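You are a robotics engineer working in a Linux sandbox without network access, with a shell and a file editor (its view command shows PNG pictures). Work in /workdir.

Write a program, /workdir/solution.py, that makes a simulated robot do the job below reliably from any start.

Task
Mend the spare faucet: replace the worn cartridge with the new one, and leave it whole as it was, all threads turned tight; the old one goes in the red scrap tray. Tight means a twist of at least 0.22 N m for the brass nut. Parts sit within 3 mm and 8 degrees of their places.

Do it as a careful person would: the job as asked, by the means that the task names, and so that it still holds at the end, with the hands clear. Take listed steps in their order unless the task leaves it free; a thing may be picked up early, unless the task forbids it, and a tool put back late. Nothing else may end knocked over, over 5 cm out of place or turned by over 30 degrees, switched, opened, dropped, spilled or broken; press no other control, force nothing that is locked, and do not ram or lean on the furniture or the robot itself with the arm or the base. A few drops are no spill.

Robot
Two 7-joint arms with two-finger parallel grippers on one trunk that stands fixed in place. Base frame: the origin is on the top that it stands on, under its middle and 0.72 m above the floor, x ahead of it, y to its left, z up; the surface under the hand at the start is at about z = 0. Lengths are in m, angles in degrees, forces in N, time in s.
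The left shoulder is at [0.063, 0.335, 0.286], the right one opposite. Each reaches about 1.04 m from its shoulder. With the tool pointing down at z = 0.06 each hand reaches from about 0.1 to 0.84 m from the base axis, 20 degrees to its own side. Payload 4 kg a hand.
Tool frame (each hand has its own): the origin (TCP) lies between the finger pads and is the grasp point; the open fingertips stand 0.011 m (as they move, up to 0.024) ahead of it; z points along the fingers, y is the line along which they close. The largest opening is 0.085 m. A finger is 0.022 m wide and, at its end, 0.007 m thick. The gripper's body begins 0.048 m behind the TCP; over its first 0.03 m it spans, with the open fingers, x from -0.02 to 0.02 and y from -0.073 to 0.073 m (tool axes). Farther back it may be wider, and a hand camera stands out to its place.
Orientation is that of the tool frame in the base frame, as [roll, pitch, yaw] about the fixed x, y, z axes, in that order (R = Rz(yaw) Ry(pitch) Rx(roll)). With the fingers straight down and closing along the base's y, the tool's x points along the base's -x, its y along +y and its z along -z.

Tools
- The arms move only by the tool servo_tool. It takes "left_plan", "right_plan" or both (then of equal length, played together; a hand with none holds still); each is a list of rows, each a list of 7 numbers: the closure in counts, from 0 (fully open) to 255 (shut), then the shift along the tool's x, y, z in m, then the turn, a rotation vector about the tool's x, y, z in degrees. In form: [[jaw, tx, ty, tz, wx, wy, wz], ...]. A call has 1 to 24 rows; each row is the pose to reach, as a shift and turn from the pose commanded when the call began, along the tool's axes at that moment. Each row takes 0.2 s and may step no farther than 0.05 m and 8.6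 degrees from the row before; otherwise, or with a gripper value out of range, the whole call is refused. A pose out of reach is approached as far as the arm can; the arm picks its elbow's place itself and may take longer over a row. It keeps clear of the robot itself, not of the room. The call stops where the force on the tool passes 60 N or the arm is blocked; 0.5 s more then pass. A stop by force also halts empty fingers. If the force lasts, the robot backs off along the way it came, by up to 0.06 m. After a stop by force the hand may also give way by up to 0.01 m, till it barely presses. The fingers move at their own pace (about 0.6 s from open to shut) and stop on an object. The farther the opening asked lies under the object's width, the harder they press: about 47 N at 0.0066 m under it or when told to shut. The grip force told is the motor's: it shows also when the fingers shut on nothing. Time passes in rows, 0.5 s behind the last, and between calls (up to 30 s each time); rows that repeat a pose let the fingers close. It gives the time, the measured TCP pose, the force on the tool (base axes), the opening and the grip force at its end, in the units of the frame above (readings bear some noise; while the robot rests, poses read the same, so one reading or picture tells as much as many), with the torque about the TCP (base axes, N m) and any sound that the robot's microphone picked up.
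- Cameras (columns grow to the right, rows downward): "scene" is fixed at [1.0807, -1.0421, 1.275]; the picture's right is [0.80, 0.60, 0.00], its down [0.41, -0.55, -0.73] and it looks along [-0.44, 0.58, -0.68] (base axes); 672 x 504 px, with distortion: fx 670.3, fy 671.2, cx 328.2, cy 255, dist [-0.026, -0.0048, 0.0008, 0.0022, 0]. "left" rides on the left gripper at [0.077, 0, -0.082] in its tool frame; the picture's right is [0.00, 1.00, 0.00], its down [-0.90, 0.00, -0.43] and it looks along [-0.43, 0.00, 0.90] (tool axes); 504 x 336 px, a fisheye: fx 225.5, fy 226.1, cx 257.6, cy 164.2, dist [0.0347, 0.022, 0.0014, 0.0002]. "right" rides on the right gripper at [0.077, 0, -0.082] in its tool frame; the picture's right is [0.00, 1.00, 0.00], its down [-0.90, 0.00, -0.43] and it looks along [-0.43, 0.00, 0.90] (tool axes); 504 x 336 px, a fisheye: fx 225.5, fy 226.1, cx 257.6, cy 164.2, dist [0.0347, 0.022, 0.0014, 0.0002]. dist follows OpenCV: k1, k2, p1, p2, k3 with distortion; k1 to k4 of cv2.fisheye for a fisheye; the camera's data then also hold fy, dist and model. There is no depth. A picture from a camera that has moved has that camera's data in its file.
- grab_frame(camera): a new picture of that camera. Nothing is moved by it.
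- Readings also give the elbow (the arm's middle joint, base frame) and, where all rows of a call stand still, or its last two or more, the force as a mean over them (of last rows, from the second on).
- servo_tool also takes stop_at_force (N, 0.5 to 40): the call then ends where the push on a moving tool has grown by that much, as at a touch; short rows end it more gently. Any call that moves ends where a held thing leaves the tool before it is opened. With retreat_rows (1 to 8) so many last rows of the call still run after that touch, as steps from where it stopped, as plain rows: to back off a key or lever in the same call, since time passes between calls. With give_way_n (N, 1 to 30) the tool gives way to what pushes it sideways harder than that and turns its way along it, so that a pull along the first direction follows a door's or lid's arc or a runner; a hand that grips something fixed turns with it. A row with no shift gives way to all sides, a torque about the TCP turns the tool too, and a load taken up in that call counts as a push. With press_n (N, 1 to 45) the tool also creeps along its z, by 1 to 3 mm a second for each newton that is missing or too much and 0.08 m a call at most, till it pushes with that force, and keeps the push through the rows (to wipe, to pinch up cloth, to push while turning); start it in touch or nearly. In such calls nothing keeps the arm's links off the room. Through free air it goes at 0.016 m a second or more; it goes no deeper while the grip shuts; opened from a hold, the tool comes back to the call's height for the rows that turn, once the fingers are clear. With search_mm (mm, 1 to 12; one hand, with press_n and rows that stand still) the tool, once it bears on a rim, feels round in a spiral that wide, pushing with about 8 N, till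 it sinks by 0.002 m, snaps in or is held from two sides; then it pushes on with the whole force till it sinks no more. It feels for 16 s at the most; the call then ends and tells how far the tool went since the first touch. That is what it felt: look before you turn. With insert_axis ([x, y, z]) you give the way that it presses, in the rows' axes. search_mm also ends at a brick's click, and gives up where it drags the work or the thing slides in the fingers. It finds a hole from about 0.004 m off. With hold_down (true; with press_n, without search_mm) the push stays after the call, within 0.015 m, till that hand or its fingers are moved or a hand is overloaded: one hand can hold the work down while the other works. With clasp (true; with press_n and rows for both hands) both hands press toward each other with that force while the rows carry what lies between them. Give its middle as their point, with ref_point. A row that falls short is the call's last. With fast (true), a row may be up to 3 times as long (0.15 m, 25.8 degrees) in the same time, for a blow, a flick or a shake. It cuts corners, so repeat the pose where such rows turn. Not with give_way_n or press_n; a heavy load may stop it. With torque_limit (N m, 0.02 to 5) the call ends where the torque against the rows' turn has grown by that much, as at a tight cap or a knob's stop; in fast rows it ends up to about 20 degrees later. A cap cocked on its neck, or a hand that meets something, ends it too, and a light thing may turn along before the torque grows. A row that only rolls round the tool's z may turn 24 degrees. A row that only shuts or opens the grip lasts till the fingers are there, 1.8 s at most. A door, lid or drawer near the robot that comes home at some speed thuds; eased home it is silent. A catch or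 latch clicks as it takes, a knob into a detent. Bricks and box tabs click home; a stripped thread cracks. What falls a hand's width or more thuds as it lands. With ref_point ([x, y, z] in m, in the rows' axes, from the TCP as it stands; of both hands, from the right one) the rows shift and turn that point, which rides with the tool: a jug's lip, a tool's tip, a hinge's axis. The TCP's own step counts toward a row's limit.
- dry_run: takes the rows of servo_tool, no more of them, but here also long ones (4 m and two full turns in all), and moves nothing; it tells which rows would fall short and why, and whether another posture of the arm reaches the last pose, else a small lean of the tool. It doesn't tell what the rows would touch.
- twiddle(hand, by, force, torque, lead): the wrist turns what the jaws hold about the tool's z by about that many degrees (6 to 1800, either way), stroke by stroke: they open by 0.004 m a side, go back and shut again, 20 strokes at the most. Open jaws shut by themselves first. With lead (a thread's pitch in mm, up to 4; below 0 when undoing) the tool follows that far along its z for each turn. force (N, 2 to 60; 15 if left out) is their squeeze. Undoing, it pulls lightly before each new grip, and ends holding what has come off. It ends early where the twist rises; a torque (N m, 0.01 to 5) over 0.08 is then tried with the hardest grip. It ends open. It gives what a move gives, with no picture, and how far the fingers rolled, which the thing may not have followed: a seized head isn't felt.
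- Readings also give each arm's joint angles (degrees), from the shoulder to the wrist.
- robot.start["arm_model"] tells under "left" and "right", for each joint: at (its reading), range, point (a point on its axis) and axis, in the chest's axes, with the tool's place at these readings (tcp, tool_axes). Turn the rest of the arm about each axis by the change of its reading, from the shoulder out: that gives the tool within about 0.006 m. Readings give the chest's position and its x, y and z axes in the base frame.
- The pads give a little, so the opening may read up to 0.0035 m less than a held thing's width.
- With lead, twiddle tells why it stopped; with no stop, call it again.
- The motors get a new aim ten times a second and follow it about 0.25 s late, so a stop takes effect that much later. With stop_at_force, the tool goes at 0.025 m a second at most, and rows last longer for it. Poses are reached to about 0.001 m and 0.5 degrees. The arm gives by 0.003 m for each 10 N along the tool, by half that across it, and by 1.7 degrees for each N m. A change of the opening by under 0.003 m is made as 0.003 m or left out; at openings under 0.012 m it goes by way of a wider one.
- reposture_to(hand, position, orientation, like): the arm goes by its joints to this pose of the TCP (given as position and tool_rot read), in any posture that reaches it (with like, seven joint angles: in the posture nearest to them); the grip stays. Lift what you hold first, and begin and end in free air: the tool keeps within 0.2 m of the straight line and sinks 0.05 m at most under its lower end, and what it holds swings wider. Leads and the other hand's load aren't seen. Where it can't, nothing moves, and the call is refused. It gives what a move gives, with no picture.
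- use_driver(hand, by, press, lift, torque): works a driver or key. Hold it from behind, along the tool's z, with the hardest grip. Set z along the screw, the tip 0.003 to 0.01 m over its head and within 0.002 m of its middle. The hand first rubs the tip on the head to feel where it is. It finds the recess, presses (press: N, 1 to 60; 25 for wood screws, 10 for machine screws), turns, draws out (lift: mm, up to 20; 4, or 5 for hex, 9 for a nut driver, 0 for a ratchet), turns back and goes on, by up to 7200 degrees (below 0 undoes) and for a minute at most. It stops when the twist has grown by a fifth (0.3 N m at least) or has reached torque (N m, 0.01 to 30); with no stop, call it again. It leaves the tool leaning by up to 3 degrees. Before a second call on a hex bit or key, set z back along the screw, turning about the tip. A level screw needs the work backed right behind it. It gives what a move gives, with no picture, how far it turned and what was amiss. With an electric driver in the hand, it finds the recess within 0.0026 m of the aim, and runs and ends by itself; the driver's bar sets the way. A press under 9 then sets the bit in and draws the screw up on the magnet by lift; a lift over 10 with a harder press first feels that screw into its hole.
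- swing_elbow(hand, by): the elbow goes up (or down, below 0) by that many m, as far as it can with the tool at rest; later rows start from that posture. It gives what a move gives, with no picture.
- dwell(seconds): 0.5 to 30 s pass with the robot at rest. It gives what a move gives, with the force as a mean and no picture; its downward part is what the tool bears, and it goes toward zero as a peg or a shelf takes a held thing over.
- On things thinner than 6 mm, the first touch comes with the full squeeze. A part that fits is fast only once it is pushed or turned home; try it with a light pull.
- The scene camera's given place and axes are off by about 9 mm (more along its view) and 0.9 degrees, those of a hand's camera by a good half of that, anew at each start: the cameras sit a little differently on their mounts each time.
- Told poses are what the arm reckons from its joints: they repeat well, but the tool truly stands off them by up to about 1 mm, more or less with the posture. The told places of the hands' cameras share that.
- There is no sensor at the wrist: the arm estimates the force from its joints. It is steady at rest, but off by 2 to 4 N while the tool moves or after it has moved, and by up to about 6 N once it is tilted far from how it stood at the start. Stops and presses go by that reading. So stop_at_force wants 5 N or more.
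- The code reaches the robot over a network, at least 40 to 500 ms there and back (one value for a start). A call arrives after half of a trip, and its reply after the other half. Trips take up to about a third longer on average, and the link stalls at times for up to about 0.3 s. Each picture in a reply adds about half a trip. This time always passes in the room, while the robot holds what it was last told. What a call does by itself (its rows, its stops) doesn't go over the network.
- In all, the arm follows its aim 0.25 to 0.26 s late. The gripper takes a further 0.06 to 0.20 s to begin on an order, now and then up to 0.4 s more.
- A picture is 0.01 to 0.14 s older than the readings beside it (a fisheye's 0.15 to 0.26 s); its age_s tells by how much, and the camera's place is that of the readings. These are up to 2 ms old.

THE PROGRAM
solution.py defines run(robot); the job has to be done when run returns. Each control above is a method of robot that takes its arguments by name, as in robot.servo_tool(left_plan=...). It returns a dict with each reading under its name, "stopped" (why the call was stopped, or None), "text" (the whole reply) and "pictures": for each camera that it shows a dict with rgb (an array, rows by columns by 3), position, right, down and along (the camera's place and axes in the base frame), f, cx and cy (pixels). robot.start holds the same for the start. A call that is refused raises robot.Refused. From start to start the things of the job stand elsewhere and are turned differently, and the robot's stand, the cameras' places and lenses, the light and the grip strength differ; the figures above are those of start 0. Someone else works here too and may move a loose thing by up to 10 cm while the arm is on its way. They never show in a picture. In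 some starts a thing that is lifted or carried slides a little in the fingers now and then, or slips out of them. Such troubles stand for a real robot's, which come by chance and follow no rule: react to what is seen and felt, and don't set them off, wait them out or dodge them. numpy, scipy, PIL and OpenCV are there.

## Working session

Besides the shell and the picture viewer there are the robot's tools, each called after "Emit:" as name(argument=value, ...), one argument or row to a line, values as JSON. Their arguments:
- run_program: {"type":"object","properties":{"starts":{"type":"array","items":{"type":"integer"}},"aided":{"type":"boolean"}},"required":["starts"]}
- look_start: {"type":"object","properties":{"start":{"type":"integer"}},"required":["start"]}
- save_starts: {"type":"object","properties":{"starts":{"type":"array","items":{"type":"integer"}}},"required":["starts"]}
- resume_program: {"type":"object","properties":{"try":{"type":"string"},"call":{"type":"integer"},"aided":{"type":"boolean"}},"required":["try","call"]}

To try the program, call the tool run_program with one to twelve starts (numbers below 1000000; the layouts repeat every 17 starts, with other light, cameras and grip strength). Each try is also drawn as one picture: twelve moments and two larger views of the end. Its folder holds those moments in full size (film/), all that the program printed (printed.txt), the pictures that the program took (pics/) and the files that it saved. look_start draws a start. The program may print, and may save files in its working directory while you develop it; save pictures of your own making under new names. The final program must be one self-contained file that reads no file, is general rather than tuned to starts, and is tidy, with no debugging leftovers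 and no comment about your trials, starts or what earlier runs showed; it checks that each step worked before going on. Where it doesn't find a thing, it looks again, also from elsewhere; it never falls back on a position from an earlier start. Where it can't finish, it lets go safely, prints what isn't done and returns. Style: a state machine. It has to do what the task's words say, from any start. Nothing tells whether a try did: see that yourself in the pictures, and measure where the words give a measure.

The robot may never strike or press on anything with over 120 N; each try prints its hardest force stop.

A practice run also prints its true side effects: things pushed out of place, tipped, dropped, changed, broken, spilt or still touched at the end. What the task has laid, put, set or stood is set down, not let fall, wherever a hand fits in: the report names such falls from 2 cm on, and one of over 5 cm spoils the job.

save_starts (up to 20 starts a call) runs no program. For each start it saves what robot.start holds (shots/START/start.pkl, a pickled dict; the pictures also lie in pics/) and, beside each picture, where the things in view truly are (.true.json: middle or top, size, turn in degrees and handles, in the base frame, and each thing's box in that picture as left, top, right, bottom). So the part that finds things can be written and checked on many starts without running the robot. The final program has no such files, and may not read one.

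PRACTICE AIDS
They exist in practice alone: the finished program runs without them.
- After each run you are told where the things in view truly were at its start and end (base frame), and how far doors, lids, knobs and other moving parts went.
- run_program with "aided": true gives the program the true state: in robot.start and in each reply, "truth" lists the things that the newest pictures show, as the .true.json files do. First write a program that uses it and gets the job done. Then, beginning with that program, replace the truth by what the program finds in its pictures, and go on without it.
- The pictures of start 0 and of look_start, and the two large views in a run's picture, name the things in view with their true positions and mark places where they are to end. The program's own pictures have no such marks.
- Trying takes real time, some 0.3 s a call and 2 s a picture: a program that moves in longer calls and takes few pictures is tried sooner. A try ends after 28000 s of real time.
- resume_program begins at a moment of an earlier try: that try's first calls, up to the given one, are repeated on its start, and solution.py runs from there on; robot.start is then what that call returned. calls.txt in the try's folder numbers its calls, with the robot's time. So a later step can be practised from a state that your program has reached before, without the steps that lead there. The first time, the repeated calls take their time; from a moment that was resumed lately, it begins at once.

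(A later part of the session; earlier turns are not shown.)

```bash
cd /workdir; cat dev/src/30_view.py dev/src/35_search.py dev/src/40_fit.py
```

```text
# ---------------------------------------------------------------- pictures

FISHEYE_LIMIT = np.radians(64)


def ramp(values, low, high):
    return np.clip((values - low) / (high - low), 0, 1)


def sample(image, pixels, method=cv2.INTER_LINEAR):
    """The image's values at pixels of any shape."""
    flat = np.nan_to_num(pixels, nan=-9).clip(-9, 9999).reshape(-1, 2).astype(np.float32)
    rows = np.resize(flat, (len(flat) // 500 + 1, 500, 2))
    values = cv2.remap(image, rows, None, method, borderMode=cv2.BORDER_REPLICATE)
    return values.reshape(-1, *image.shape[2:])[:len(flat)].reshape(pixels.shape[:-1] + image.shape[2:])


def tints(rgb):
    """The brightness of the well exposed pixels, and their log ratios of red and of blue to green."""
    pixels = cv2.blur(rgb.astype(np.float32), (5, 5))[::3, ::3].reshape(-1, 3) + 1
    pixels = pixels[(pixels.max(axis=1) > 60) & (pixels.max(axis=1) < 252)]
    return pixels[:, 1], np.log(pixels[:, ::2] / pixels[:, 1:2])


def commonest_tint(rgb):
    """The tint of the grey table, which shows the camera's colour cast."""
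    counts, edges, _ = np.histogram2d(*tints(rgb)[1].T, bins=120, range=[(-0.6, 0.6)] * 2)
    counts = cv2.GaussianBlur(counts, (0, 0), 1.5)
    return edges[list(np.unravel_index(counts.argmax(), counts.shape))] + 0.005


class View:
    """A picture, its camera's pose, and maps of what its colours stand for."""

    def __init__(self, picture, cast):
        self.picture = picture
        self.told = frame(picture["position"])
        self.told[:3, :3] = Rotation.from_matrix(np.c_[picture["right"], picture["down"], picture["along"]]).as_matrix()
        self.camera = self.told
        self.depth = np.full(picture["rgb"].shape[:2], 9, np.float32)
        brightness, tint = tints(picture["rgb"])
        neutral = brightness[np.linalg.norm(tint - cast, axis=1) < 0.05]
        table = np.exp([cast[0], 0, cast[1]]) * (np.median(neutral) if len(neutral) > 200 else 170)
        self.rgb = (picture["rgb"] / table).astype(np.float32)
        self.maps = self.colour_maps()
        self.slopes, self.lines = self.edge_maps()

    def edge_maps(self):
        """The slopes of the colours, and the lines that they form as directions with their angle doubled."""
        smooth = cv2.GaussianBlur(self.rgb, (0, 0), 0.6)
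        x, y = (cv2.Scharr(smooth, -1, *way, scale=1 / 32) for way in ((1, 0), (0, 1)))
        tensor = np.dstack([np.sum(each, axis=2) for each in (x * x - y * y, 2 * x * y, x * x + y * y)])
        tensor = cv2.GaussianBlur(tensor / (tensor[..., 2:] + 0.003), (0, 0), 1.3)
        return np.dstack([x, y]), tensor[..., :2] / (tensor[..., 2:] + 0.25)

    def colour_maps(self):
        red, green, blue = np.log(cv2.GaussianBlur(self.rgb, (0, 0), 0.7) + 0.04).transpose(2, 0, 1)
        warm, cool, light = red - green, blue - green, self.rgb.mean(axis=2)
        return {
            "grey": ramp(np.hypot(warm, cool), 0.2, 0.12) * ramp(light, 0.3, 0.45),
            "wood": ramp(warm, 0.12, 0.25) * ramp(cool + 0.2 * warm, 0.02, -0.06) * ramp(cool + 1.6 * warm, -0.2, 0.0),
            "red": ramp(warm, 0.25, 0.5) * ramp(cool + 0.2 * warm, -0.04, 0.06),
            "blue": ramp(blue - red, 0.2, 0.5) * ramp(cool, 0.1, 0.25) * ramp(self.rgb[..., 2], 0.25, 0.4),
            "brass": ramp(cool, -0.25, -0.5) * ramp(cool + 1.6 * warm, 0.0, -0.2),
        }

    def project(self, points, camera=None):
        """Pixels of points; NaN for those that the lens does not take in."""
        camera = self.camera if camera is None else camera
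        x, y, z = np.moveaxis((points - camera[:3, 3]) @ camera[:3, :3], -1, 0)
        k = self.picture["dist"]
        if self.picture["model"] == "fisheye":
            radius = np.hypot(x, y) + 1e-9
            angle = np.arctan2(radius, z)
            scale = angle * np.polyval([*k[::-1], 1], angle ** 2) / radius
            scale = np.where(angle < FISHEYE_LIMIT, scale, np.nan)
            u, v = x * scale, y * scale
        else:
            z = np.where(z > np.hypot(x, y), z, np.nan)
            x, y = x / z, y / z
            r2 = x * x + y * y
            scale = np.polyval([k[4], k[1], k[0], 1], r2)
            u = x * scale + 2 * k[2] * x * y + k[3] * (r2 + 2 * x * x)
            v = y * scale + 2 * k[3] * x * y + k[2] * (r2 + 2 * y * y)
        return np.stack([self.picture["f"] * u + self.picture["cx"], self.picture["fy"] * v + self.picture["cy"]], -1)

    def distance(self, points):
        return np.linalg.norm(points - self.camera[:3, 3], axis=-1)

    def hide(self, bodies):
        """Mark as not seen what lies behind these convex bodies, each given by its corners."""
        for corners in bodies:
            pixels = self.project(corners)
            pixels = pixels[~np.isnan(pixels[:, 0])]
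            if len(pixels) > 2:
                cover = np.full_like(self.depth, 9)
                cv2.fillConvexPoly(cover, cv2.convexHull(pixels.round().astype(np.int32)), self.distance(corners).min())
                self.depth = np.minimum(self.depth, cover)

    def sees(self, pixels, distance):
        """Whether what is this far off at these pixels is in the picture and not hidden."""
        height, width = self.depth.shape
        inside = np.all((pixels > 2) & (pixels < (width - 3, height - 3)), axis=-1)
        return inside & (sample(self.depth, pixels, cv2.INTER_NEAREST) > distance)


# ---------------------------------------------------------------- searching the table

def spots(xs, ys, z):
    return np.array([(x, y, z) for x in xs for y in ys])


def border(half_x, half_y, z, centre_y=0.0):
    """The four sides of a rectangle, each as points."""
    xs, ys = np.linspace(-0.7, 0.7, 4) * half_x, np.linspace(-0.7, 0.7, 4) * half_y + centre_y
    return [spots([side * half_x], ys, z) for side in (1, -1)] + \
           [spots(xs, [centre_y + side * half_y], z) for side in (1, -1)]


def on_leaflet(*millimetres):
    return apply(LEAFLET_SHEET, np.c_[np.array(millimetres) / 1000, np.zeros(len(millimetres))])


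# A pattern is a list of (colour, points); a thing stands where all of its groups of points show their colours.
PATTERNS = {
    "faucet": [("wood", side) for side in border(0.066, 0.086, BOARD_TOP, -0.04)]
              + [("grey", side) for side in border(0.105, 0.125, 0.017, -0.04)],
    "red tray": [("red", side) for side in border(0.064, 0.049, 0.025)] + [("red", spots([-0.02, 0.02], [0], 0.025))]
                + [("grey", side) for side in border(0.094, 0.079, 0.025)],
    "new cartridge": [("blue", circle(0.012, z, 6)) for z in (0.017, 0.034)] + [("grey", circle(0.042, 0.017, 12))],
    "leaflet": [("wood", on_leaflet(*product((80, 130, 180), (v,)))) for v in (28, 104)]
               + [("wood", on_leaflet((-50, 45), (-20, 45), (10, 45))), ("wood", on_leaflet((-170, 185), (-145, 185))),
                  ("grey", on_leaflet((110, 66), (150, 66))), ("grey", on_leaflet((52, 28), (52, 66), (48, 104))),
                  ("grey", on_leaflet((-100, 28), (-100, 66), (-60, 104))), ("grey", on_leaflet((-190, 104), (-100, 104))),
                  ("grey", on_leaflet(*product((-100, 0, 100, 190), (230,)))),
                  ("grey", on_leaflet(*product((-40, 40, 130), (0,))))],
}


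class Mosaic:
    """What several views show on level planes over a part of the table."""

    def __init__(self, views, low, high, cell):
        self.views, self.cell = views, cell
        self.xs, self.ys = (np.arange(a, b, cell) for a, b in zip(low, high))
        self.layers = {}

    def layer(self, colour, z):
        """For each cell, the share of the views that show this colour there."""
        key = colour, round(z, 3)
        if key not in self.layers:
            points = np.stack([*np.meshgrid(self.xs, self.ys, indexing="ij"), np.full((len(self.xs), len(self.ys)), z)], -1)
            total, weights = np.zeros((2, *points.shape[:2]), np.float32)
            for view in self.views:
                pixels = view.project(points)
                distance = view.distance(points)
                weight = view.sees(pixels, distance) * np.clip((view.camera[2, 3] - z) / distance, 0, 1) ** 2
                total += weight * sample(view.maps[colour], pixels)
                weights += weight
            self.layers[key] = (total + 0.002) / (weights + 0.01)
        return self.layers[key]

    def shifted(self, colour, point):
        layer = self.layer(colour, point[2])
        move = np.float32([[1, 0, -point[1] / self.cell], [0, 1, -point[0] / self.cell]])
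        return cv2.warpAffine(layer, move, layer.shape[::-1], borderValue=0.2)

    def scores(self, pattern, foot, yaw):
        """For each cell, how well a pattern fits there (0 to 1)."""
        groups = [np.mean([self.shifted(colour, point) for point in apply(standing(0, 0, foot, yaw), points)], axis=0)
                  for colour, points in pattern]
        return np.exp(np.mean(np.log(np.array(groups) + 0.02), axis=0))

    def free_spots(self, margin):
        """Places with bare table all round them."""
        bare = np.pad(self.layer("grey", 0.0) > 0.7, 1).astype(np.uint8)
        room = cv2.distanceTransform(bare, cv2.DIST_L2, 5)[1:-1, 1:-1] * self.cell
        return np.array([(self.xs[i], self.ys[j], 0.0) for i, j in np.argwhere(room > margin)])


def best_match(mosaics, pattern, yaws, foot=0.0):
    """The pose at which a pattern fits best, and how well; of several mosaics, those that show it count."""
    found = -1.0, None
    for yaw in yaws:
        scores = np.sum([mosaic.scores(pattern, foot, yaw) ** 4 for mosaic in mosaics], axis=0) ** 0.25
        i, j = np.unravel_index(scores.argmax(), scores.shape)
        if scores[i, j] > found[0]:
            found = float(scores[i, j]), standing(mosaics[0].xs[i], mosaics[0].ys[j], foot, yaw)
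    return found


# ---------------------------------------------------------------- fitting a shape to the edges in pictures

FAIR_SLOPE = 0.05
MOUNT_SPREAD = np.array([0.004, 0.004, 0.007, 0.4, 0.4, 0.4])
FROM_NEAR = (3, 2, 1.5, 1, 1, 0.8)
FROM_AFAR = (9, 7, 5, 4) + FROM_NEAR


def doubled(normals):
    """Directions with their angle doubled, so that opposite ones are alike."""
    x, y = normals.T
    return np.c_[x * x - y * y, 2 * x * y]


class Trace:
    """The edges of a shape that one view should show; the points are in the shape's frame."""

    def __init__(self, shape, view, pose):
        self.view = view
        eye = apply(inverse(pose), view.camera[:3, 3])
        pieces = []
        for solid in (solid for solid in shape if solid.shows):
            points, steps, outward, outline = solid.edges(eye)
            seen = outline if solid.colour else np.ones(len(points), bool)
            for other in (other for other in shape if other is not solid):
                seen = seen & ~other.hides(points, eye)
            pieces.append((points[seen], steps[seen], outward[seen], np.full(seen.sum(), solid.colour or "")))
        points, steps, outward, colours = map(np.concatenate, zip(*pieces))
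        pixels, ahead, beside = view.project(apply(pose, [points, points + steps, points + outward / 1000]))
        lengths = np.linalg.norm(ahead - pixels, axis=1)
        normals = (ahead - pixels)[:, ::-1] * (1, -1) / (lengths[:, None] + 1e-9)
        normals *= np.sign(np.sum(normals * (beside - pixels), axis=1))[:, None]
        distances = np.linalg.norm(points - eye, axis=1)
        kept = view.sees(pixels, distances) & (lengths > 0.2) & np.isfinite(normals[:, 0])
        self.points, self.colours, self.pixels, self.normals, self.lengths, self.distances = (
            each[kept] for each in (points, colours, pixels, normals, lengths, distances))

    def profiles(self, offsets):
        """At these distances outside each point: the picture's slope, and how much of an edge that is (0 to 1)."""
        view, normals = self.view, self.normals[:, None]
        at = self.pixels[:, None] + offsets[:, None] * normals
        slopes = sample(view.slopes, at)
        across = np.linalg.norm(slopes[..., :3] * normals[..., :1] + slopes[..., 3:] * normals[..., 1:], axis=-1)
        strength = across / (across + FAIR_SLOPE) * (across / (np.linalg.norm(slopes, axis=-1) + 1e-6)) ** 8
        for colour in set(self.colours) - {""}:
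            rows = self.colours == colour
            inner, outer = (sample(view.maps[colour], at[rows] + side * normals[rows]) for side in (-2.5, 2.5))
            strength[rows] *= np.clip(inner - outer, 0, 1)
        return across, strength * view.sees(at, self.distances[:, None])

    def misses(self, blur):
        """How far outside each point its edge lies, in pixels, and how surely."""
        offsets = np.arange(-2.5 * blur - 1, 2.5 * blur + 1.01, 0.5)
        across, strength = self.profiles(offsets)
        before, here, after = across[:, :-2], across[:, 1:-1], across[:, 2:]
        peaks = (here > before) & (here >= after)
        places = offsets[1:-1] + 0.25 * peaks * (after - before) / np.maximum(2 * here - before - after, 1e-9)
        weights = peaks * strength[:, 1:-1] ** 2 * np.exp(-0.5 * (places / blur) ** 2)
        total = weights.sum(axis=1)
        return np.sum(weights * places, axis=1) / (total + 1e-9), total / (total + 0.05)


def nudged(pose, change):
    """A pose shifted along the base's axes, and turned about them through its own origin."""
    return frame(pose[:3, 3] + change[:3], change[3:]) @ frame(-pose[:3, 3]) @ pose


def fit(shape, views, pose, spread, blurs=FROM_NEAR, calibrate=False):
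    """Move a pose, by about the spread (m and degrees), till the shape's edges lie on those in the views.

    With calibrate, the views' camera is moved on its mount as well.
    """
    spread = np.r_[spread, MOUNT_SPREAD * calibrate]
    units = np.diag(spread)[spread > 0]
    state = np.zeros(len(units))

    def placed(view, values):
        change = values @ units
        return nudged(pose, change[:6]), view.told @ frame(change[6:9], change[9:]) if calibrate else view.camera

    def outward(trace, values):
        T, camera = placed(trace.view, values)
        return np.sum((trace.view.project(apply(T, trace.points), camera) - trace.pixels) * trace.normals, axis=1)

    for blur in blurs:
        stiffness, pull = np.eye(len(units)), -state
        for view in views:
            trace = Trace(shape, view, placed(view, state)[0])
            misses, sureness = trace.misses(blur)
            slopes = np.nan_to_num([outward(trace, state + step) * 100 for step in np.eye(len(units)) / 100])
            weights = sureness * trace.lengths / blur ** 2
            stiffness += slopes * weights @ slopes.T
            pull = pull + slopes @ (weights * (misses - outward(trace, state)))
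        state = state + np.linalg.solve(stiffness, pull)
        for view in views:
            view.camera = placed(view, state)[1]
    return nudged(pose, (state @ units)[:6])


def agreement(shape, view, pose):
    """The share of a shape's edges that a view shows where they should be, taken in the direction where it is least."""
    trace = Trace(shape, view, pose)
    across = trace.lengths * (circle(1, 0, 12)[:6, :2] @ trace.normals.T) ** 2
    return float(np.min(across @ trace.misses(1.0)[1] / (across.sum(axis=1) + 5)))


def scan(shape, view, pose, shifts):
    """For each shift of a pose, how well the shape's edges line up with the lines in a view."""
    trace = Trace(shape, view, frame(shifts.mean(axis=0)) @ pose)
    picks = np.searchsorted(np.cumsum(trace.lengths), np.arange(0.5, 40) / 40 * trace.lengths.sum())
    if trace.lengths.sum() < 40:
        return np.zeros(len(shifts))
    points = apply(pose, trace.points[picks]) + shifts[:, None]
    pixels = view.project(points)
    likeness = np.sum(sample(view.lines, pixels) * doubled(trace.normals[picks]), axis=-1)
    return np.mean(likeness * view.sees(pixels, view.distance(points)), axis=1)
```

```bash
cd /workdir; cat dev/src/50_arm.py dev/src/60_room.py
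```

```text
# ---------------------------------------------------------------- the arms

UPPER_ARM, FOREARM, HAND = 0.4208, 0.3143, 0.3095
JOINT_SIGNS = {"left": np.array([-1, 1, 1, 1, 1, 1, 1]), "right": np.array([1, 1, -1, 1, -1, 1, -1])}
JOINT_MARGIN = np.array([6, 6, 6, 2.5, 6, 3, 8])
STRAIGHTEST_ELBOW = 12.0
FLANGE = np.diag([-1.0, -1.0, 1.0])
MOST_ROWS = 24


def about_z(angle):
    c, s = np.cos(np.radians(angle)), np.sin(np.radians(angle))
    return np.array([[c, -s, 0], [s, c, 0], [0, 0, 1]])


def about_y(angle):
    c, s = np.cos(np.radians(angle)), np.sin(np.radians(angle))
    return np.array([[c, 0, s], [0, 1, 0], [-s, 0, c]])


class Link:
    """Calls the robot and keeps its latest readings."""

    def __init__(self, robot):
        self.robot = robot
        self.reading = dict(robot.start)

    def call(self, tool, **arguments):
        try:
            reply = getattr(self.robot, tool)(**arguments)
        except self.robot.Refused as refusal:
            raise Refusal(f"{tool} was refused: {refusal}") from None
        self.reading.update(reply)
        return reply


class Arm:
    """Readings, kinematics and calls of one arm."""

    def __init__(self, link, side):
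        self.link, self.side = link, side
        model = link.reading["arm_model"][side]
        self.shoulder = np.array([*model["point"][0][:2], model["point"][1][2]]) + link.reading["chest position"]
        self.outward = np.sign(self.shoulder[1])
        self.lowest = np.array(model["range"])[:, 0] + JOINT_MARGIN
        self.highest = np.array(model["range"])[:, 1] - JOINT_MARGIN
        self.lowest[3] = STRAIGHTEST_ELBOW
        self.opening = WIDEST
        self.load = np.empty((0, 4))
        self.mount = np.eye(4)

    def read(self, name):
        return self.link.reading[f"{self.side}_{name}"]

    @property
    def pose(self):
        T = frame(self.read("position"))
        T[:3, :3] = Rotation.from_euler("xyz", self.read("tool_rot"), degrees=True).as_matrix()
        return T

    @property
    def height(self):
        return self.read("position")[2]

    @property
    def width(self):
        return self.read("grip_width")

    @property
    def joints(self):
        return np.array(self.read("joint angles")) * JOINT_SIGNS[self.side]

    def forward(self, joints):
        """The elbow, the wrist and the tool pose at these joint angles."""
        upper = about_z(joints[0]) @ about_y(joints[1])
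        fore = upper @ about_z(joints[2]) @ about_y(joints[3])
        hand = fore @ about_z(joints[4]) @ about_y(joints[5]) @ about_z(joints[6])
        elbow = self.shoulder + UPPER_ARM * upper[:, 2]
        wrist = elbow + FOREARM * fore[:, 2]
        tool = np.eye(4)
        tool[:3, :3], tool[:3, 3] = hand @ FLANGE, wrist + HAND * hand[:, 2]
        return elbow, wrist, tool

    def posture(self, tool):
        """Joint angles that reach a pose with the elbow at its highest, or None."""
        reach = tool[:3, 3] - HAND * tool[:3, 2] - self.shoulder
        length = np.linalg.norm(reach)
        cosine = (length ** 2 - UPPER_ARM ** 2 - FOREARM ** 2) / (2 * UPPER_ARM * FOREARM)
        if abs(cosine) > 1:
            return None
        bend = np.arccos(cosine)
        pitch = np.arccos(reach[2] / length) - np.arctan2(FOREARM * np.sin(bend), UPPER_ARM + FOREARM * cosine)
        M = (about_z(heading(reach)) @ about_y(np.degrees(pitch + bend))).T @ tool[:3, :3] @ FLANGE
        joints = np.degrees([np.radians(heading(reach)), pitch, 0, bend, np.arctan2(M[1, 2], M[0, 2]),
                             np.arccos(np.clip(M[2, 2], -1, 1)), np.arctan2(M[2, 1], -M[2, 0])])
        return joints if np.all(joints >= self.lowest) and np.all(joints <= self.highest) else None

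    def within_reach(self, pose):
        """The pose, shifted toward the shoulder or away from it as far as the arm needs; None if that is no help."""
        away = pose[:3, 3] - self.shoulder
        way = direction(heading(away)) * np.sign(0.42 - np.hypot(*away[:2]))
        shifted = (frame(way * distance) @ pose for distance in np.arange(0, 0.2, 0.01))
        return next((T for T in shifted if self.posture(T) is not None), None)

    def spheres(self, joints, opening=None, load=None):
        """Spheres that cover the arm beyond its shoulder, the hand and the load."""
        elbow, wrist, tool = self.forward(joints)
        hand = np.r_[hand_spheres(self.opening if opening is None else opening), self.load if load is None else load]
        return np.r_[beads(self.shoulder, elbow, 0.058, 8)[3:], [[*elbow, 0.07]], beads(elbow, wrist, 0.05, 7)[1:],
                     [[*wrist, 0.06]], moved_spheres(tool, hand)]

    def reposture(self, pose):
        """Go to a pose with all joints turning evenly, ending with the elbow up."""
        angles = Rotation.from_matrix(pose[:3, :3]).as_euler("xyz", degrees=True)
        like = self.posture(pose) * JOINT_SIGNS[self.side]
        self.unhindered(self.link.call("reposture_to", hand=self.side, position=pose[:3, 3].tolist(),
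                                       orientation=angles.tolist(), like=like.tolist()))

    def unhindered(self, reply):
        if reply["stopped"]:
            raise Trouble(f"the {self.side} arm was stopped: {reply['stopped']}")

    def servo(self, rows, **options):
        """Play rows of (opening, pose in the frame of the tool as it stands)."""
        self.opening = rows[-1][0]
        plan = [[round(255 * (1 - opening / WIDEST)), *map(float, T[:3, 3]), *map(float, turn_of(T))]
                for opening, T in rows]
        return self.link.call("servo_tool", **{f"{self.side}_plan": plan}, **options)

    def glide(self, goal, step=0.025):
        """Go to a pose near by on a straight line, beginning and ending softly."""
        way = inverse(self.pose) @ goal
        count = max(np.linalg.norm(way[:3, 3]) / step, np.linalg.norm(turn_of(way)) / 8.0, 1)
        speeds = np.convolve(np.ones(min(int(np.ceil(count)), MOST_ROWS - 3)), (0.35, 0.35, 0.2, 0.1))
        shares = np.cumsum(speeds) / speeds.sum()
        self.unhindered(self.servo([(self.opening, frame(way[:3, 3] * s, turn_of(way) * s)) for s in shares]))

    def settle(self, goal):
        """Go to a pose near by and take out what is left over."""
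        for _ in range(4):
            miss = inverse(self.pose) @ goal
            if np.linalg.norm(miss[:3, 3]) < 0.0007 and np.linalg.norm(turn_of(miss)) < 0.45:
                return
            self.glide(goal, 0.01)

    def set_jaws(self, opening):
        self.servo([(opening, np.eye(4))] * 2)

    def lift(self, height, step=0.003, **options):
        """Move straight up (down below 0) from the pose last commanded."""
        count = int(np.clip(np.ceil(abs(height) / step), 1, MOST_ROWS))
        way = self.pose[2, :3] * height
        return self.servo([(self.opening, frame(way * (i + 1) / count)) for i in range(count)], **options)

    def roll(self, angle, step=12.0, advance=0.0, **options):
        """Turn about the fingers' axis; a positive angle screws in."""
        count = int(np.ceil(abs(angle) / step))
        shares = np.arange(1, count + 1) / count
        return self.servo([(self.opening, frame((0, 0, advance * s), (0, 0, angle * s))) for s in shares], **options)


# ---------------------------------------------------------------- routes

CLEARANCE = 0.02
LEAST_CLEARANCE = 0.004
JOINT_SWEEP = np.array([0.5, 0.5, 0.3, 0.4, 0.15, 0.25, 0.1])
TRAVEL_HEIGHTS = (0.22, 0.27, 0.32, 0.38, 0.45)


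class Room:
    """What stands in the way of the arms, and routes around it."""

    def __init__(self, arms):
        self.arms = arms
        self.things = {}
        self.fixed = [block((0, 0, -0.5), (4, 4, 1)),
                      rod((0, 0, 0), (0, 0, 0.05), 0.05), block((-0.01, 0, 0.1), (0.15, 0.08, 0.04)),
                      rod((0, 0, 0.1), (-0.13, 0, 0.7), 0.025), rod((-0.13, 0, 0.7), (-0.11, 0, 0.88), 0.05)]
        self.fixed += [rod((*arm.shoulder[:2], 0), arm.shoulder, 0.058) for arm in arms]

    def blocks(self, ignore=()):
        placed = [(pose @ T, half, radius) for name, pose in self.things.items() if name not in ignore
                  for T, half, radius in BULK[name]]
        return self.fixed + placed

    def other_spheres(self, arm):
        other, = [each for each in self.arms if each is not arm]
        return other.spheres(other.joints)

    def gaps(self, spheres, others, ignore=()):
        """For sets of spheres (sets, spheres, 4), the gap of each set to each obstacle."""
        centres, radii = spheres[..., :3], spheres[..., 3]
        columns = []
        for T, half, radius in self.blocks(ignore):
            beyond = np.abs((centres - T[:3, 3]) @ T[:3, :3]) - half
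            distance = np.linalg.norm(np.maximum(beyond, 0), axis=-1) + np.minimum(beyond.max(axis=-1), 0)
            columns.append((distance - radius - radii).min(axis=1))
        apart = np.linalg.norm(centres[:, :, None] - others[:, :3], axis=-1) - radii[..., None] - others[:, 3]
        return np.c_[np.transpose(columns), apart.min(axis=(1, 2))]

    def gap_at(self, arm, pose, ignore=(), opening=None, load=None, others=None):
        """The smallest gap that the arm would have above the table at a pose; -1 where it is out of reach."""
        joints = arm.posture(pose)
        if joints is None:
            return -1.0
        others = self.other_spheres(arm) if others is None else others
        return self.gaps(arm.spheres(joints, opening, load)[None], others, ignore)[0, 1:].min()

    def is_free(self, arm, postures, others, ignore=()):
        """Whether the arm keeps its distance from posture to posture, or at least that of the two ends."""
        path = np.concatenate([np.linspace(a, b, 2 + int(np.abs((b - a) * JOINT_SWEEP).max()))
                               for a, b in zip(postures, postures[1:])])
        gaps = self.gaps(np.array([arm.spheres(joints) for joints in path]), others, ignore)
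        needed = np.minimum(CLEARANCE, np.minimum(gaps[0], np.maximum(gaps[-1], LEAST_CLEARANCE))) - 0.003
        return bool(np.all(gaps >= needed))

    def routes(self, arm, goal, ignore=(), start=None, others=None):
        """Free ways up, over and down to a goal, the most direct first; each is a list of poses to stop at."""
        others = self.other_spheres(arm) if others is None else others
        joints = arm.joints if start is None else arm.posture(start)
        if joints is None or arm.posture(goal) is None:
            return
        for vias in self.detours(arm, arm.pose if start is None else start, goal):
            if all(T is not None for T in vias):
                stops = vias + [goal]
                if self.is_free(arm, [joints] + [arm.posture(T) for T in stops], others, ignore):
                    yield stops

    @staticmethod
    def detours(arm, start, goal):
        span = flat_distance(start[:3, 3], goal[:3, 3])
        if span < 0.06:
            yield []
        ways = product(TRAVEL_HEIGHTS, (None, 0.0, 0.1, -0.1, 0.2, -0.2) if span > 0.1 else (None,))
        for z, bow in sorted(ways, key=lambda way: way[0] + (0 if way[1] is None else 0.02 + abs(way[1]))):
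            ends = [arm.within_reach(raised(T, z - T[2, 3])) if z > T[2, 3] + 0.01 else T for T in (start, goal)]
            if any(T is None for T in ends):
                continue
            rise, descent = [[] if end is T else [end] for end, T in zip(ends, (start, goal))]
            if bow is None:
                yield rise + descent
                continue
            middle = (place_of(ends[0]) + place_of(ends[1])) / 2
            middle += bow * direction(heading(goal[:3, 3] - start[:3, 3]) + 90)
            for like in ends:
                yield rise + [arm.within_reach(frame(middle - place_of(like)) @ like)] + descent

    def travel(self, arm, goal, ignore=()):
        """Take the arm to a goal; where the robot turns a way down, try the next."""
        for attempt in range(4):
            stops = next(islice(self.routes(arm, goal, ignore), attempt, None), None)
            if stops is None:
                break
            try:
                for pose in stops:
                    arm.reposture(pose)
                return
            except Refusal:
                continue
        raise Trouble(f"the {arm.side} arm has no free way")
```

```bash
cd /workdir; cat dev/exp_job.py
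```

```text
import pickle, time
class Rec(Link):
    def __init__(s,robot):
        super().__init__(robot); s.truth={}; s.recs=[]; s.note(robot.start); s.fresh={}
    def note(s,rep):
        s.fresh={t['name']:t for t in rep.get('truth') or []}
        s.truth.update(s.fresh)
    def call(s,tool,**a):
        rep=super().call(tool,**a); s.note(rep)
        if rep.get('heard') and rep['heard'] not in('pop','snap'): print('   heard',rep['heard'],'t',rep['time_s'])
        return rep
    def snap(s,c,tag):
        s.call('grab_frame',camera=c)
        s.recs.append(dict(tag=tag,camera=c,picture=s.reading['pictures'][c],reading={k:v for k,v in s.reading.items() if k not in('pictures','truth','text')},truth=dict(s.truth),fresh=list(s.fresh)))
    def view(s,c,arms):
        pic=s.reading['pictures'][c]; v=View(pic,commonest_tint(pic['rgb']))
        for a in arms:
            S=a.spheres(a.joints)
            if a.side==c: S=hand_spheres(a.opening); S=moved_spheres(a.pose,S[(np.abs(S[:,0])<0.03)&(S[:,2]>-0.08)])
            v.hide(S)
        return v
TRUE={'faucet':('spare faucet body',(0,0.04)),'handle':('chrome handle',(0,0.0355)),'dome':('chrome dome',(0,0)),'nut':('brass nut',(0,0)),
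      'new cartridge':('new cartridge',(-0.001,0)),'worn cartridge':('worn cartridge',(-0.001,0)),'leaflet':('faucet leaflet',(0,0)),
      'red tray':('red scrap tray',(0,0)),'white tray':('white spares tray',(0,0))}
HOVER=0.222
class Job:
    def __init__(s,robot):
        s.link=Rec(robot); s.arms=[Arm(s.link,x) for x in('left','right')]; s.room=Room(s.arms); s.things=s.room.things; s.holding=False
    def true(s,name):
        k,off=TRUE[name]; tr=s.link.truth
        if k not in tr:
            c=[n for n in tr if name.split()[0] in n and 'scrap' not in n]
            if name=='red tray': t=tr['fct scrap']; return standing(*t['top'][:2],0,t['yaw'])
            if name=='white tray': return raised(s.true('new cartridge'),-0.004)
            if not c: raise Trouble('no truth for '+name+str(list(tr)))
            k=c[0]
        t=tr[k]
        if t.get('tilt',0)>5: print('   TILTED',t)
        return standing(*t['centre'][:2],t['foot_top_z'][0],t['yaw'])@frame((*off,0))
    def look(s,name,tag=''):
        s.link.snap(s.w.side,tag or name); T=s.true(name); old=s.things.get(name)
        moved=0 if old is None else flat_distance(old[:3,3],T[:3,3])
        if moved>0.004: print('   MOVED',name,'%.3f'%moved,'turn %.0f'%wrap(yaw_of(T)-yaw_of(old)),'t',s.link.reading['time_s'])
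        s.things[name]=T
        if name=='faucet': s.restack()
        return moved
    def restack(s):
        for p in(HANDLE,DOME,NUT,WORN,NEW):
            if p.name in s.mounted: s.things[p.name]=raised(s.things['faucet'],p.seat)
    def say(s,tag):
        w=s.w; print('%s z %.4f F %s w %.4f'%(tag,w.height,np.round(w.read('wrist_force'),0),w.width),(s.link.reading['stopped'] or '')[22:70])
    def survey(s):
        V=[]
        for arm in s.arms:
            for az in (90,0,-90):
                arm.reposture(pointing_down((0.47,arm.shoulder[1],0.43),az*arm.outward)); s.link.snap(arm.side,'survey'); V.append(s.link.view(arm.side,s.arms))
        s.link.snap('scene','survey'); V.append(s.link.view('scene',s.arms)); s.free=Mosaic(V,(-0.25,-0.9),(1.1,0.9),0.01).free_spots(0.05)
        for a in s.arms: s.rest(a)
        for n in('faucet','handle','new cartridge','leaflet','red tray','white tray'): s.things[n]=s.true(n)
        s.restack(); F=s.things['faucet']; far=np.array([[0,0,5,0.01]])
        def merit(a):
            s.w=a; s.h,=[x for x in s.arms if x is not a]
            if not any(a.posture(pointing_down(raised(F,HOVER)[:3,3],az)) is not None for az in(0,120,240)): return -9
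            hp=s.hold_poses()
            try: G=s.choose(NEW,s.things['new cartridge'],raised(F,0.088))
            except Trouble: return -5
            return (hp[0][0] if hp else -1)-0.0005*np.degrees(np.arccos(min(1,-G[2,2])))-0.1*max(0,flat_distance(a.shoulder,F[:3,3])-0.5)
        s.w=max(s.arms,key=merit); s.h,=[a for a in s.arms if a is not s.w]; print('worker',s.w.side)
    def rest(s,o): s.room.travel(o,pointing_down(o.shoulder+0.4*direction(30*o.outward)+(0,0,0.17),-35*o.outward))
    def study(s,name,z,rels):
        w=s.w
        for rel in rels:
            P=s.things[name]
            T=w.within_reach(pointing_down(P[:3,3]*(1,1,0)+(0,0,z),heading(P[:3,3]-w.shoulder)+rel))
            if T is None or s.room.gap_at(w,T)<0.01 or next(s.room.routes(w,T),None) is None: print('  skip look',name,rel); continue
            s.room.travel(w,T); s.look(name,'study '+name)
    def hold_poses(s):
        F=s.things['faucet']; w,h=s.w,s.h; base=heading(F[:3,3]-w.shoulder)
        js=[w.posture(pointing_down(F[:3,3]+(0,0,0.155),base+a)) for a in range(-150,151,50)]
        others=np.concatenate([w.spheres(j,0.052) for j in js if j is not None]); out=[]
        for a,tilt in product(range(-105,106,15),(54,48,60)):
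            az=yaw_of(F)+90+a; T=pointing_down(F[:3,3]+0.036*direction(az)+(0,0,BOARD_TOP),az,tilt*direction(az+90))@frame((-0.011,0,-fingertip_reach(WIDEST)))
            entry=raised(T,0.03)@frame((0,0,-0.09))
            g=min(s.room.gap_at(h,X,s.stack(),others=others) for X in(T,entry))
            if g>0.005: out.append((min(g,0.02)-0.0005*abs(tilt-54)-0.00005*abs(a),T,entry,a,tilt,g))
        return sorted(out,key=lambda o:-o[0])
    def hold(s):
        h=s.h
        for _ in range(3):
            for _,T,entry,a,tilt,g in s.hold_poses():
                if next(s.room.routes(h,entry),None): break
            else: raise Trouble('no hold')
            s.room.travel(h,entry)
            if s.look('faucet','prehold')<0.004: break
        h.glide(raised(T,0.03)); h.glide(raised(T,0.008)); r=h.lift(-0.02,stop_at_force=8); z=h.height
        h.servo([(h.opening,np.eye(4))]*10,press_n=38,insert_axis=(-h.pose[2,:3]).tolist(),hold_down=True)
        print('hold a %d tilt %d gap %.3f touch %.4f -> %.4f F'%(a,tilt,g,z,h.height),np.round(h.read('wrist_force'))); s.holding=True; s.entry=entry
    def unhold(s):
        s.h.lift(0.035,0.005); s.h.glide(s.entry); s.holding=False; s.rest(s.h)
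    def stack(s): return ('faucet',*s.mounted)
    def at(s,part,T):
        return s.stack() if T[2,3]>0.05 else (part.name,'white tray' if part is NEW else 'red tray' if part is WORN else '')
    def above(s,part,T,G):
        P=T@G
        return raised(P,HOVER-P[2,3]) if T[2,3]>0.05 else raised(P,0.07)
    def ease(s,part,T,G,alone=False):
        w=s.w; load=moved_spheres(inverse(G),np.array(part.spheres))
        poses=(T@G,s.above(part,T,G)); gap=min(s.room.gap_at(w,P,s.at(part,T),part.width+0.025,load,np.array([[0,0,5,0.01]]) if alone else None) for P in poses)
        if gap<0.004: return -1
        js=np.array([w.posture(P) for P in poses])
        return min(gap,0.02)+0.0002*min(25,(w.highest-js)[:,6].min(),(js-w.lowest)[:,6].min())+0.0005*min(10,(js-w.lowest)[:,3].min())
    def choose(s,part,*places):
        def score(G):
            e=[s.ease(part,T,G) for T in places]
            return -1 if min(e)<0 else np.mean(e)-0.0003*np.degrees(np.arccos(min(1,-G[2,2])))+(0.003*G[0,0] if part is NEW else 0)+0.01
        G=max(part.grasps(),key=score)
        if score(G)<0: raise Trouble('no grasp for '+part.name)
        return G
    def grip(s,part,P):
        w=s.w; w.set_jaws(part.width+0.025)
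        w.glide(raised(P,0.04)); w.settle(raised(P,0.04)); r=w.lift(P[2,3]-w.height,0.005,stop_at_force=10)
        if r['stopped']: s.say('  descent stopped')
        w.settle(P); w.set_jaws(0)
        if abs(w.width-part.width)>0.003: raise Trouble('missed %s width %.4f'%(part.name,w.width))
    def carried(s,part,G,tag):
        w=s.w; s.link.snap(w.side,'held %s %s'%(part.name,tag)); T=s.true(part.name); d=inverse(G)@inverse(T)@w.pose
        off=(inverse(w.pose)@T)[:3,3]-inverse(G)[:3,3]
        if np.abs(off).max()>0.0025 or abs(w.width-part.width)>0.003: print('   SLID',part.name,tag,(off*1000).round(1),'w',w.width,'t',s.link.reading['time_s'],part.name in ' '.join(s.link.fresh))
        if abs(w.width-part.width)>0.003: s.link.snap('scene','lost'); print([t for n,t in s.link.truth.items() if part.name.split()[0] in n]); raise Trouble('lost '+part.name)
    def spot(s,part,G):
        w=s.w; F=s.things['faucet']; th=s.things
        out=[(flat_distance(F[:3,3],p)+0.5*abs(flat_distance(w.shoulder,p)-0.42),*p[:2]) for p in s.free[::3] if 0.27<flat_distance(w.shoulder,p)<0.66]
        others=s.room.other_spheres(w)
        for _,x,y in sorted(out):
            for dy in(0,45,-45,90,-90):
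                T=standing(x,y,0,yaw_of(w.pose@inverse(G))+heading(np.array([x,y,0])-w.shoulder)-heading(F[:3,3]-w.shoulder)+dy)
                sp=moved_spheres(T,np.array(part.spheres))
                if s.room.gaps(sp[None],others)[0,1:].min()<0.04 or any(np.linalg.norm(s.free[:,:2]-c[:2],axis=1).min()>0.03 for c in sp): continue
                if s.ease(part,T,G)>0.02 and next(s.room.routes(w,s.above(part,T,G)),None): return T
        raise Trouble('no spot')
    def set_down(s,part,T,G):
        w=s.w; s.room.travel(w,s.above(part,T,G),s.at(part,T)[1:]); s.carried(part,G,'before set'); P=T@G
        w.glide(raised(P,0.012)); w.lift(-0.02,0.002,stop_at_force=6); dz=w.height-P[2,3]
        w.set_jaws(part.width+0.025); w.load=w.load[:0]; s.things[part.name]=T
        w.glide(s.above(part,T,G)); w.set_jaws(WIDEST); s.look(part.name,'parked '+part.name)
        if abs(dz)>0.002: print('  set',part.name,'dz %.4f'%dz)
    def approach(s,part,choose):
        w=s.w; name='faucet' if part.name in s.mounted else part.name
        for _ in range(4):
            T=raised(s.things['faucet'],part.seat) if name=='faucet' else s.things[name]
            G=choose(T); s.room.travel(w,s.above(part,T,G),s.at(part,T)[1:] if name!='faucet' else ())
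            if s.look(name,'pre '+part.name)<0.004: break
        return (raised(s.things['faucet'],part.seat) if name=='faucet' else s.things[name]),G
    def pull(s,part,G):
        w=s.w; z=w.height; log=[]
        for n in range(6,46,2):
            r=w.servo([(w.opening,np.eye(4))]*5,press_n=n,insert_axis=(w.pose[2,:3]).tolist()); log.append('%d:%.1f/%.0f'%(n,(w.height-z)*1000,w.read('wrist_force')[2]))
            if r['stopped'] or w.height-z>0.012: break
        print('pull',part.name,*log[-2:],r.get('heard'),(r['stopped'] or '')[25:55])
        if r['stopped']:
            r=w.servo([(0,frame(w.pose[2,:3]*0.03))]); s.say('  tug %s'%r.get('heard'))
            if w.height-z<0.012: raise Trouble('stuck')
        s.up(part,G)
    def up(s,part,G):
        w=s.w; w.lift(HOVER-w.height,0.005); s.mounted.discard(part.name); s.things.pop(part.name,None)
        w.load=moved_spheres(inverse(G),np.array(part.spheres)); s.carried(part,G,'lifted')
    def stroke_azimuth(s,F,flats):
        w=s.w
        def score(a):
            Ps=[pointing_down(F[:3,3]+(0,0,0.158),a+d) for d in range(0,121,30)]
            js=[w.posture(P) for P in Ps]
            if any(j is None for j in js) or np.abs(np.diff(np.array(js)[:,6])).max()>60: return -1
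            return min(0.03,min(s.room.gap_at(w,P,s.stack(),0.055) for P in Ps))-0.00005*abs(js[2][6])+0.02
        return max((flats+60*k for k in range(6)),key=score)
    def take_off(s,part):
        w=s.w
        T,G=s.approach(part,lambda T:s.choose(part,T,*([raised(s.things['red tray'],0.004)] if False else [])))
        s.grip(part,T@G); s.pull(part,G); return G
    def unscrew(s):
        w=s.w; F=s.things['faucet']; a=s.stroke_azimuth(F,yaw_of(F))
        T,G=s.approach(NUT,lambda T:pointing_down((0,0,NUT.grip),a-yaw_of(F))); P=T@G; s.grip(NUT,P); log=[]
        for k in range(14):
            r=w.roll(-120,advance=-0.0005,torque_limit=1.0)
            if r['stopped']: s.say('  stroke stopped')
            z=w.height; w.lift(0.004,0.002); log.append('%.1f/%.0f'%((w.height-z)*1000,w.read('wrist_force')[2]))
            if w.height-z>0.003: break
            w.lift(-0.004); w.set_jaws(0.052); w.roll(120); w.settle(raised(P,0.0005*(k+1))); w.set_jaws(0)
            if abs(w.width-NUT.width)>0.002: s.say('  odd width')
        print('unscrew',k+1,' '.join(log[-4:])); s.up(NUT,G); return G
    def pick(s,part,choose):
        w=s.w; T,G=s.approach(part,choose); s.grip(part,T@G); w.glide(s.above(part,T,G)); s.things.pop(part.name)
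        w.load=moved_spheres(inverse(G),np.array(part.spheres)); s.carried(part,G,'picked'); return G
    def bring(s,part,G,yaw=0):
        w=s.w
        for _ in range(3):
            T=s.things['faucet']@standing(0,0,part.seat,yaw); s.room.travel(w,s.above(part,T,G))
            if s.look('faucet','fit '+part.name)<0.004: break
        s.carried(part,G,'over'); T=s.things['faucet']@standing(0,0,part.seat,yaw); w.settle(s.above(part,T,G)); return T@G
    def press(s,n,rows=10):
        w=s.w; return w.servo([(w.opening,np.eye(4))]*rows,press_n=n,insert_axis=(-w.pose[2,:3]).tolist())
    def let_go(s,part):
        w=s.w
        for _ in range(3):
            f=w.read('wrist_force')[2]
            if f<4: break
            w.lift(f*0.0003)
        w.set_jaws(part.width+0.02); w.load=w.load[:0]; w.lift(HOVER-w.height,0.02); w.set_jaws(WIDEST); s.mounted.add(part.name); s.look('faucet','fitted '+part.name)
        T=s.true(part.name); d=inverse(s.things['faucet'])@T
        if np.abs(d[:3,3]-(0,0,part.seat)).max()>0.0016: print('  home',part.name,(d[:3,3]*1000-(0,0,part.seat*1000)).round(1),'yaw %.0f'%yaw_of(d))
    def push_on(s,part,force):
        w=s.w; G=s.pick(part,lambda T:s.choose(part,T,raised(s.things['faucet'],part.seat)))
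        P=s.bring(part,G); w.lift(P[2,3]-w.height-0.004,0.003,stop_at_force=8); log=['touch %.1f'%((w.height-P[2,3])*1000)]
        for n in force:
            r=s.press(n); log.append('%.1f/%.0f%s'%((w.height-P[2,3])*1000,w.read('wrist_force')[2],r.get('heard') or ''))
        print('fit',part.name,'lean %.0f az %.0f'%(np.degrees(np.arccos(min(1,-G[2,2]))),yaw_of(G)),*log); s.let_go(part)
    def screw_on(s):
        w=s.w; G=s.pick(NUT,lambda T:s.choose(NUT,T)); a=s.stroke_azimuth(s.things['faucet'],yaw_of(s.things['faucet']))
        P=s.bring(NUT,G,a+120-yaw_of(s.things['faucet'])-yaw_of(G)); w.lift(P[2,3]-w.height-0.002,0.003,stop_at_force=7); log=['touch %.1f'%((w.height-P[2,3])*1000)]
        for k in range(14):
            r=w.roll(120,advance=0.0005,torque_limit=0.55,**({'press_n':6} if k==0 else {})); log.append('%.1f'%((w.height-P[2,3])*1000))
            if r['stopped']: break
            z=w.height; w.set_jaws(0.052); w.roll(-120); w.settle(raised(P,z-P[2,3])); w.set_jaws(0)
        print('screw',k,log[0],log[-1],'az %.0f'%wrap(yaw_of(P)-yaw_of(w.pose)),'M',w.read('moment')); s.let_go(NUT)
    def run(s):
        s.mounted={'handle','dome','nut','worn cartridge'}; w=None
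        s.survey(); s.study('faucet',0.25,(-135,-45,135,45)); s.hold()
        for part in(HANDLE,DOME):
            G=s.take_off(part); s.set_down(part,s.spot(part,G),G)
        G=s.unscrew(); s.set_down(NUT,s.spot(NUT,G),G)
        def trays(G): return [s.things['red tray']@standing(0,0,0.004,a) for a in range(0,360,30)]
        def worn(T):
            for G in sorted(WORN.grasps(),key=lambda G:np.degrees(np.arccos(min(1,-G[2,2])))*0.002-s.ease(WORN,T,G)):
                if s.ease(WORN,T,G)>0 and any(s.ease(WORN,X,G,True)>0 for X in trays(G)): return G
            raise Trouble('no worn grasp')
        T,G=s.approach(WORN,worn); s.grip(WORN,T@G); s.pull(WORN,G); s.unhold()
        s.set_down(WORN,max(trays(G),key=lambda X:s.ease(WORN,X,G)),G)
        s.study('new cartridge',0.15,(60,-60))
        s.push_on(NEW,(20,28,35)); s.screw_on(); s.push_on(DOME,(15,25,35)); s.push_on(HANDLE,(15,25))
        w=s.w; w.set_jaws(0); w.lift(0.2-w.height,0.003,stop_at_force=8); z=w.height; r=s.press(40); print('handle press %.4f -> %.4f'%(z,w.height),r.get('heard')); w.lift(0.03,0.005); w.set_jaws(WIDEST)
        s.things['handle']=raised(s.things['faucet'],0.156); s.study('faucet',0.25,(45,)); s.rest(w); print('DONE t',s.link.reading['time_s'])
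def run(robot):
    job=Job(robot)
    try: job.run()
    except Trouble as t: print('TROUBLE',t)
    finally: pickle.dump(job.link.recs,open('recs.pkl','wb'))
```

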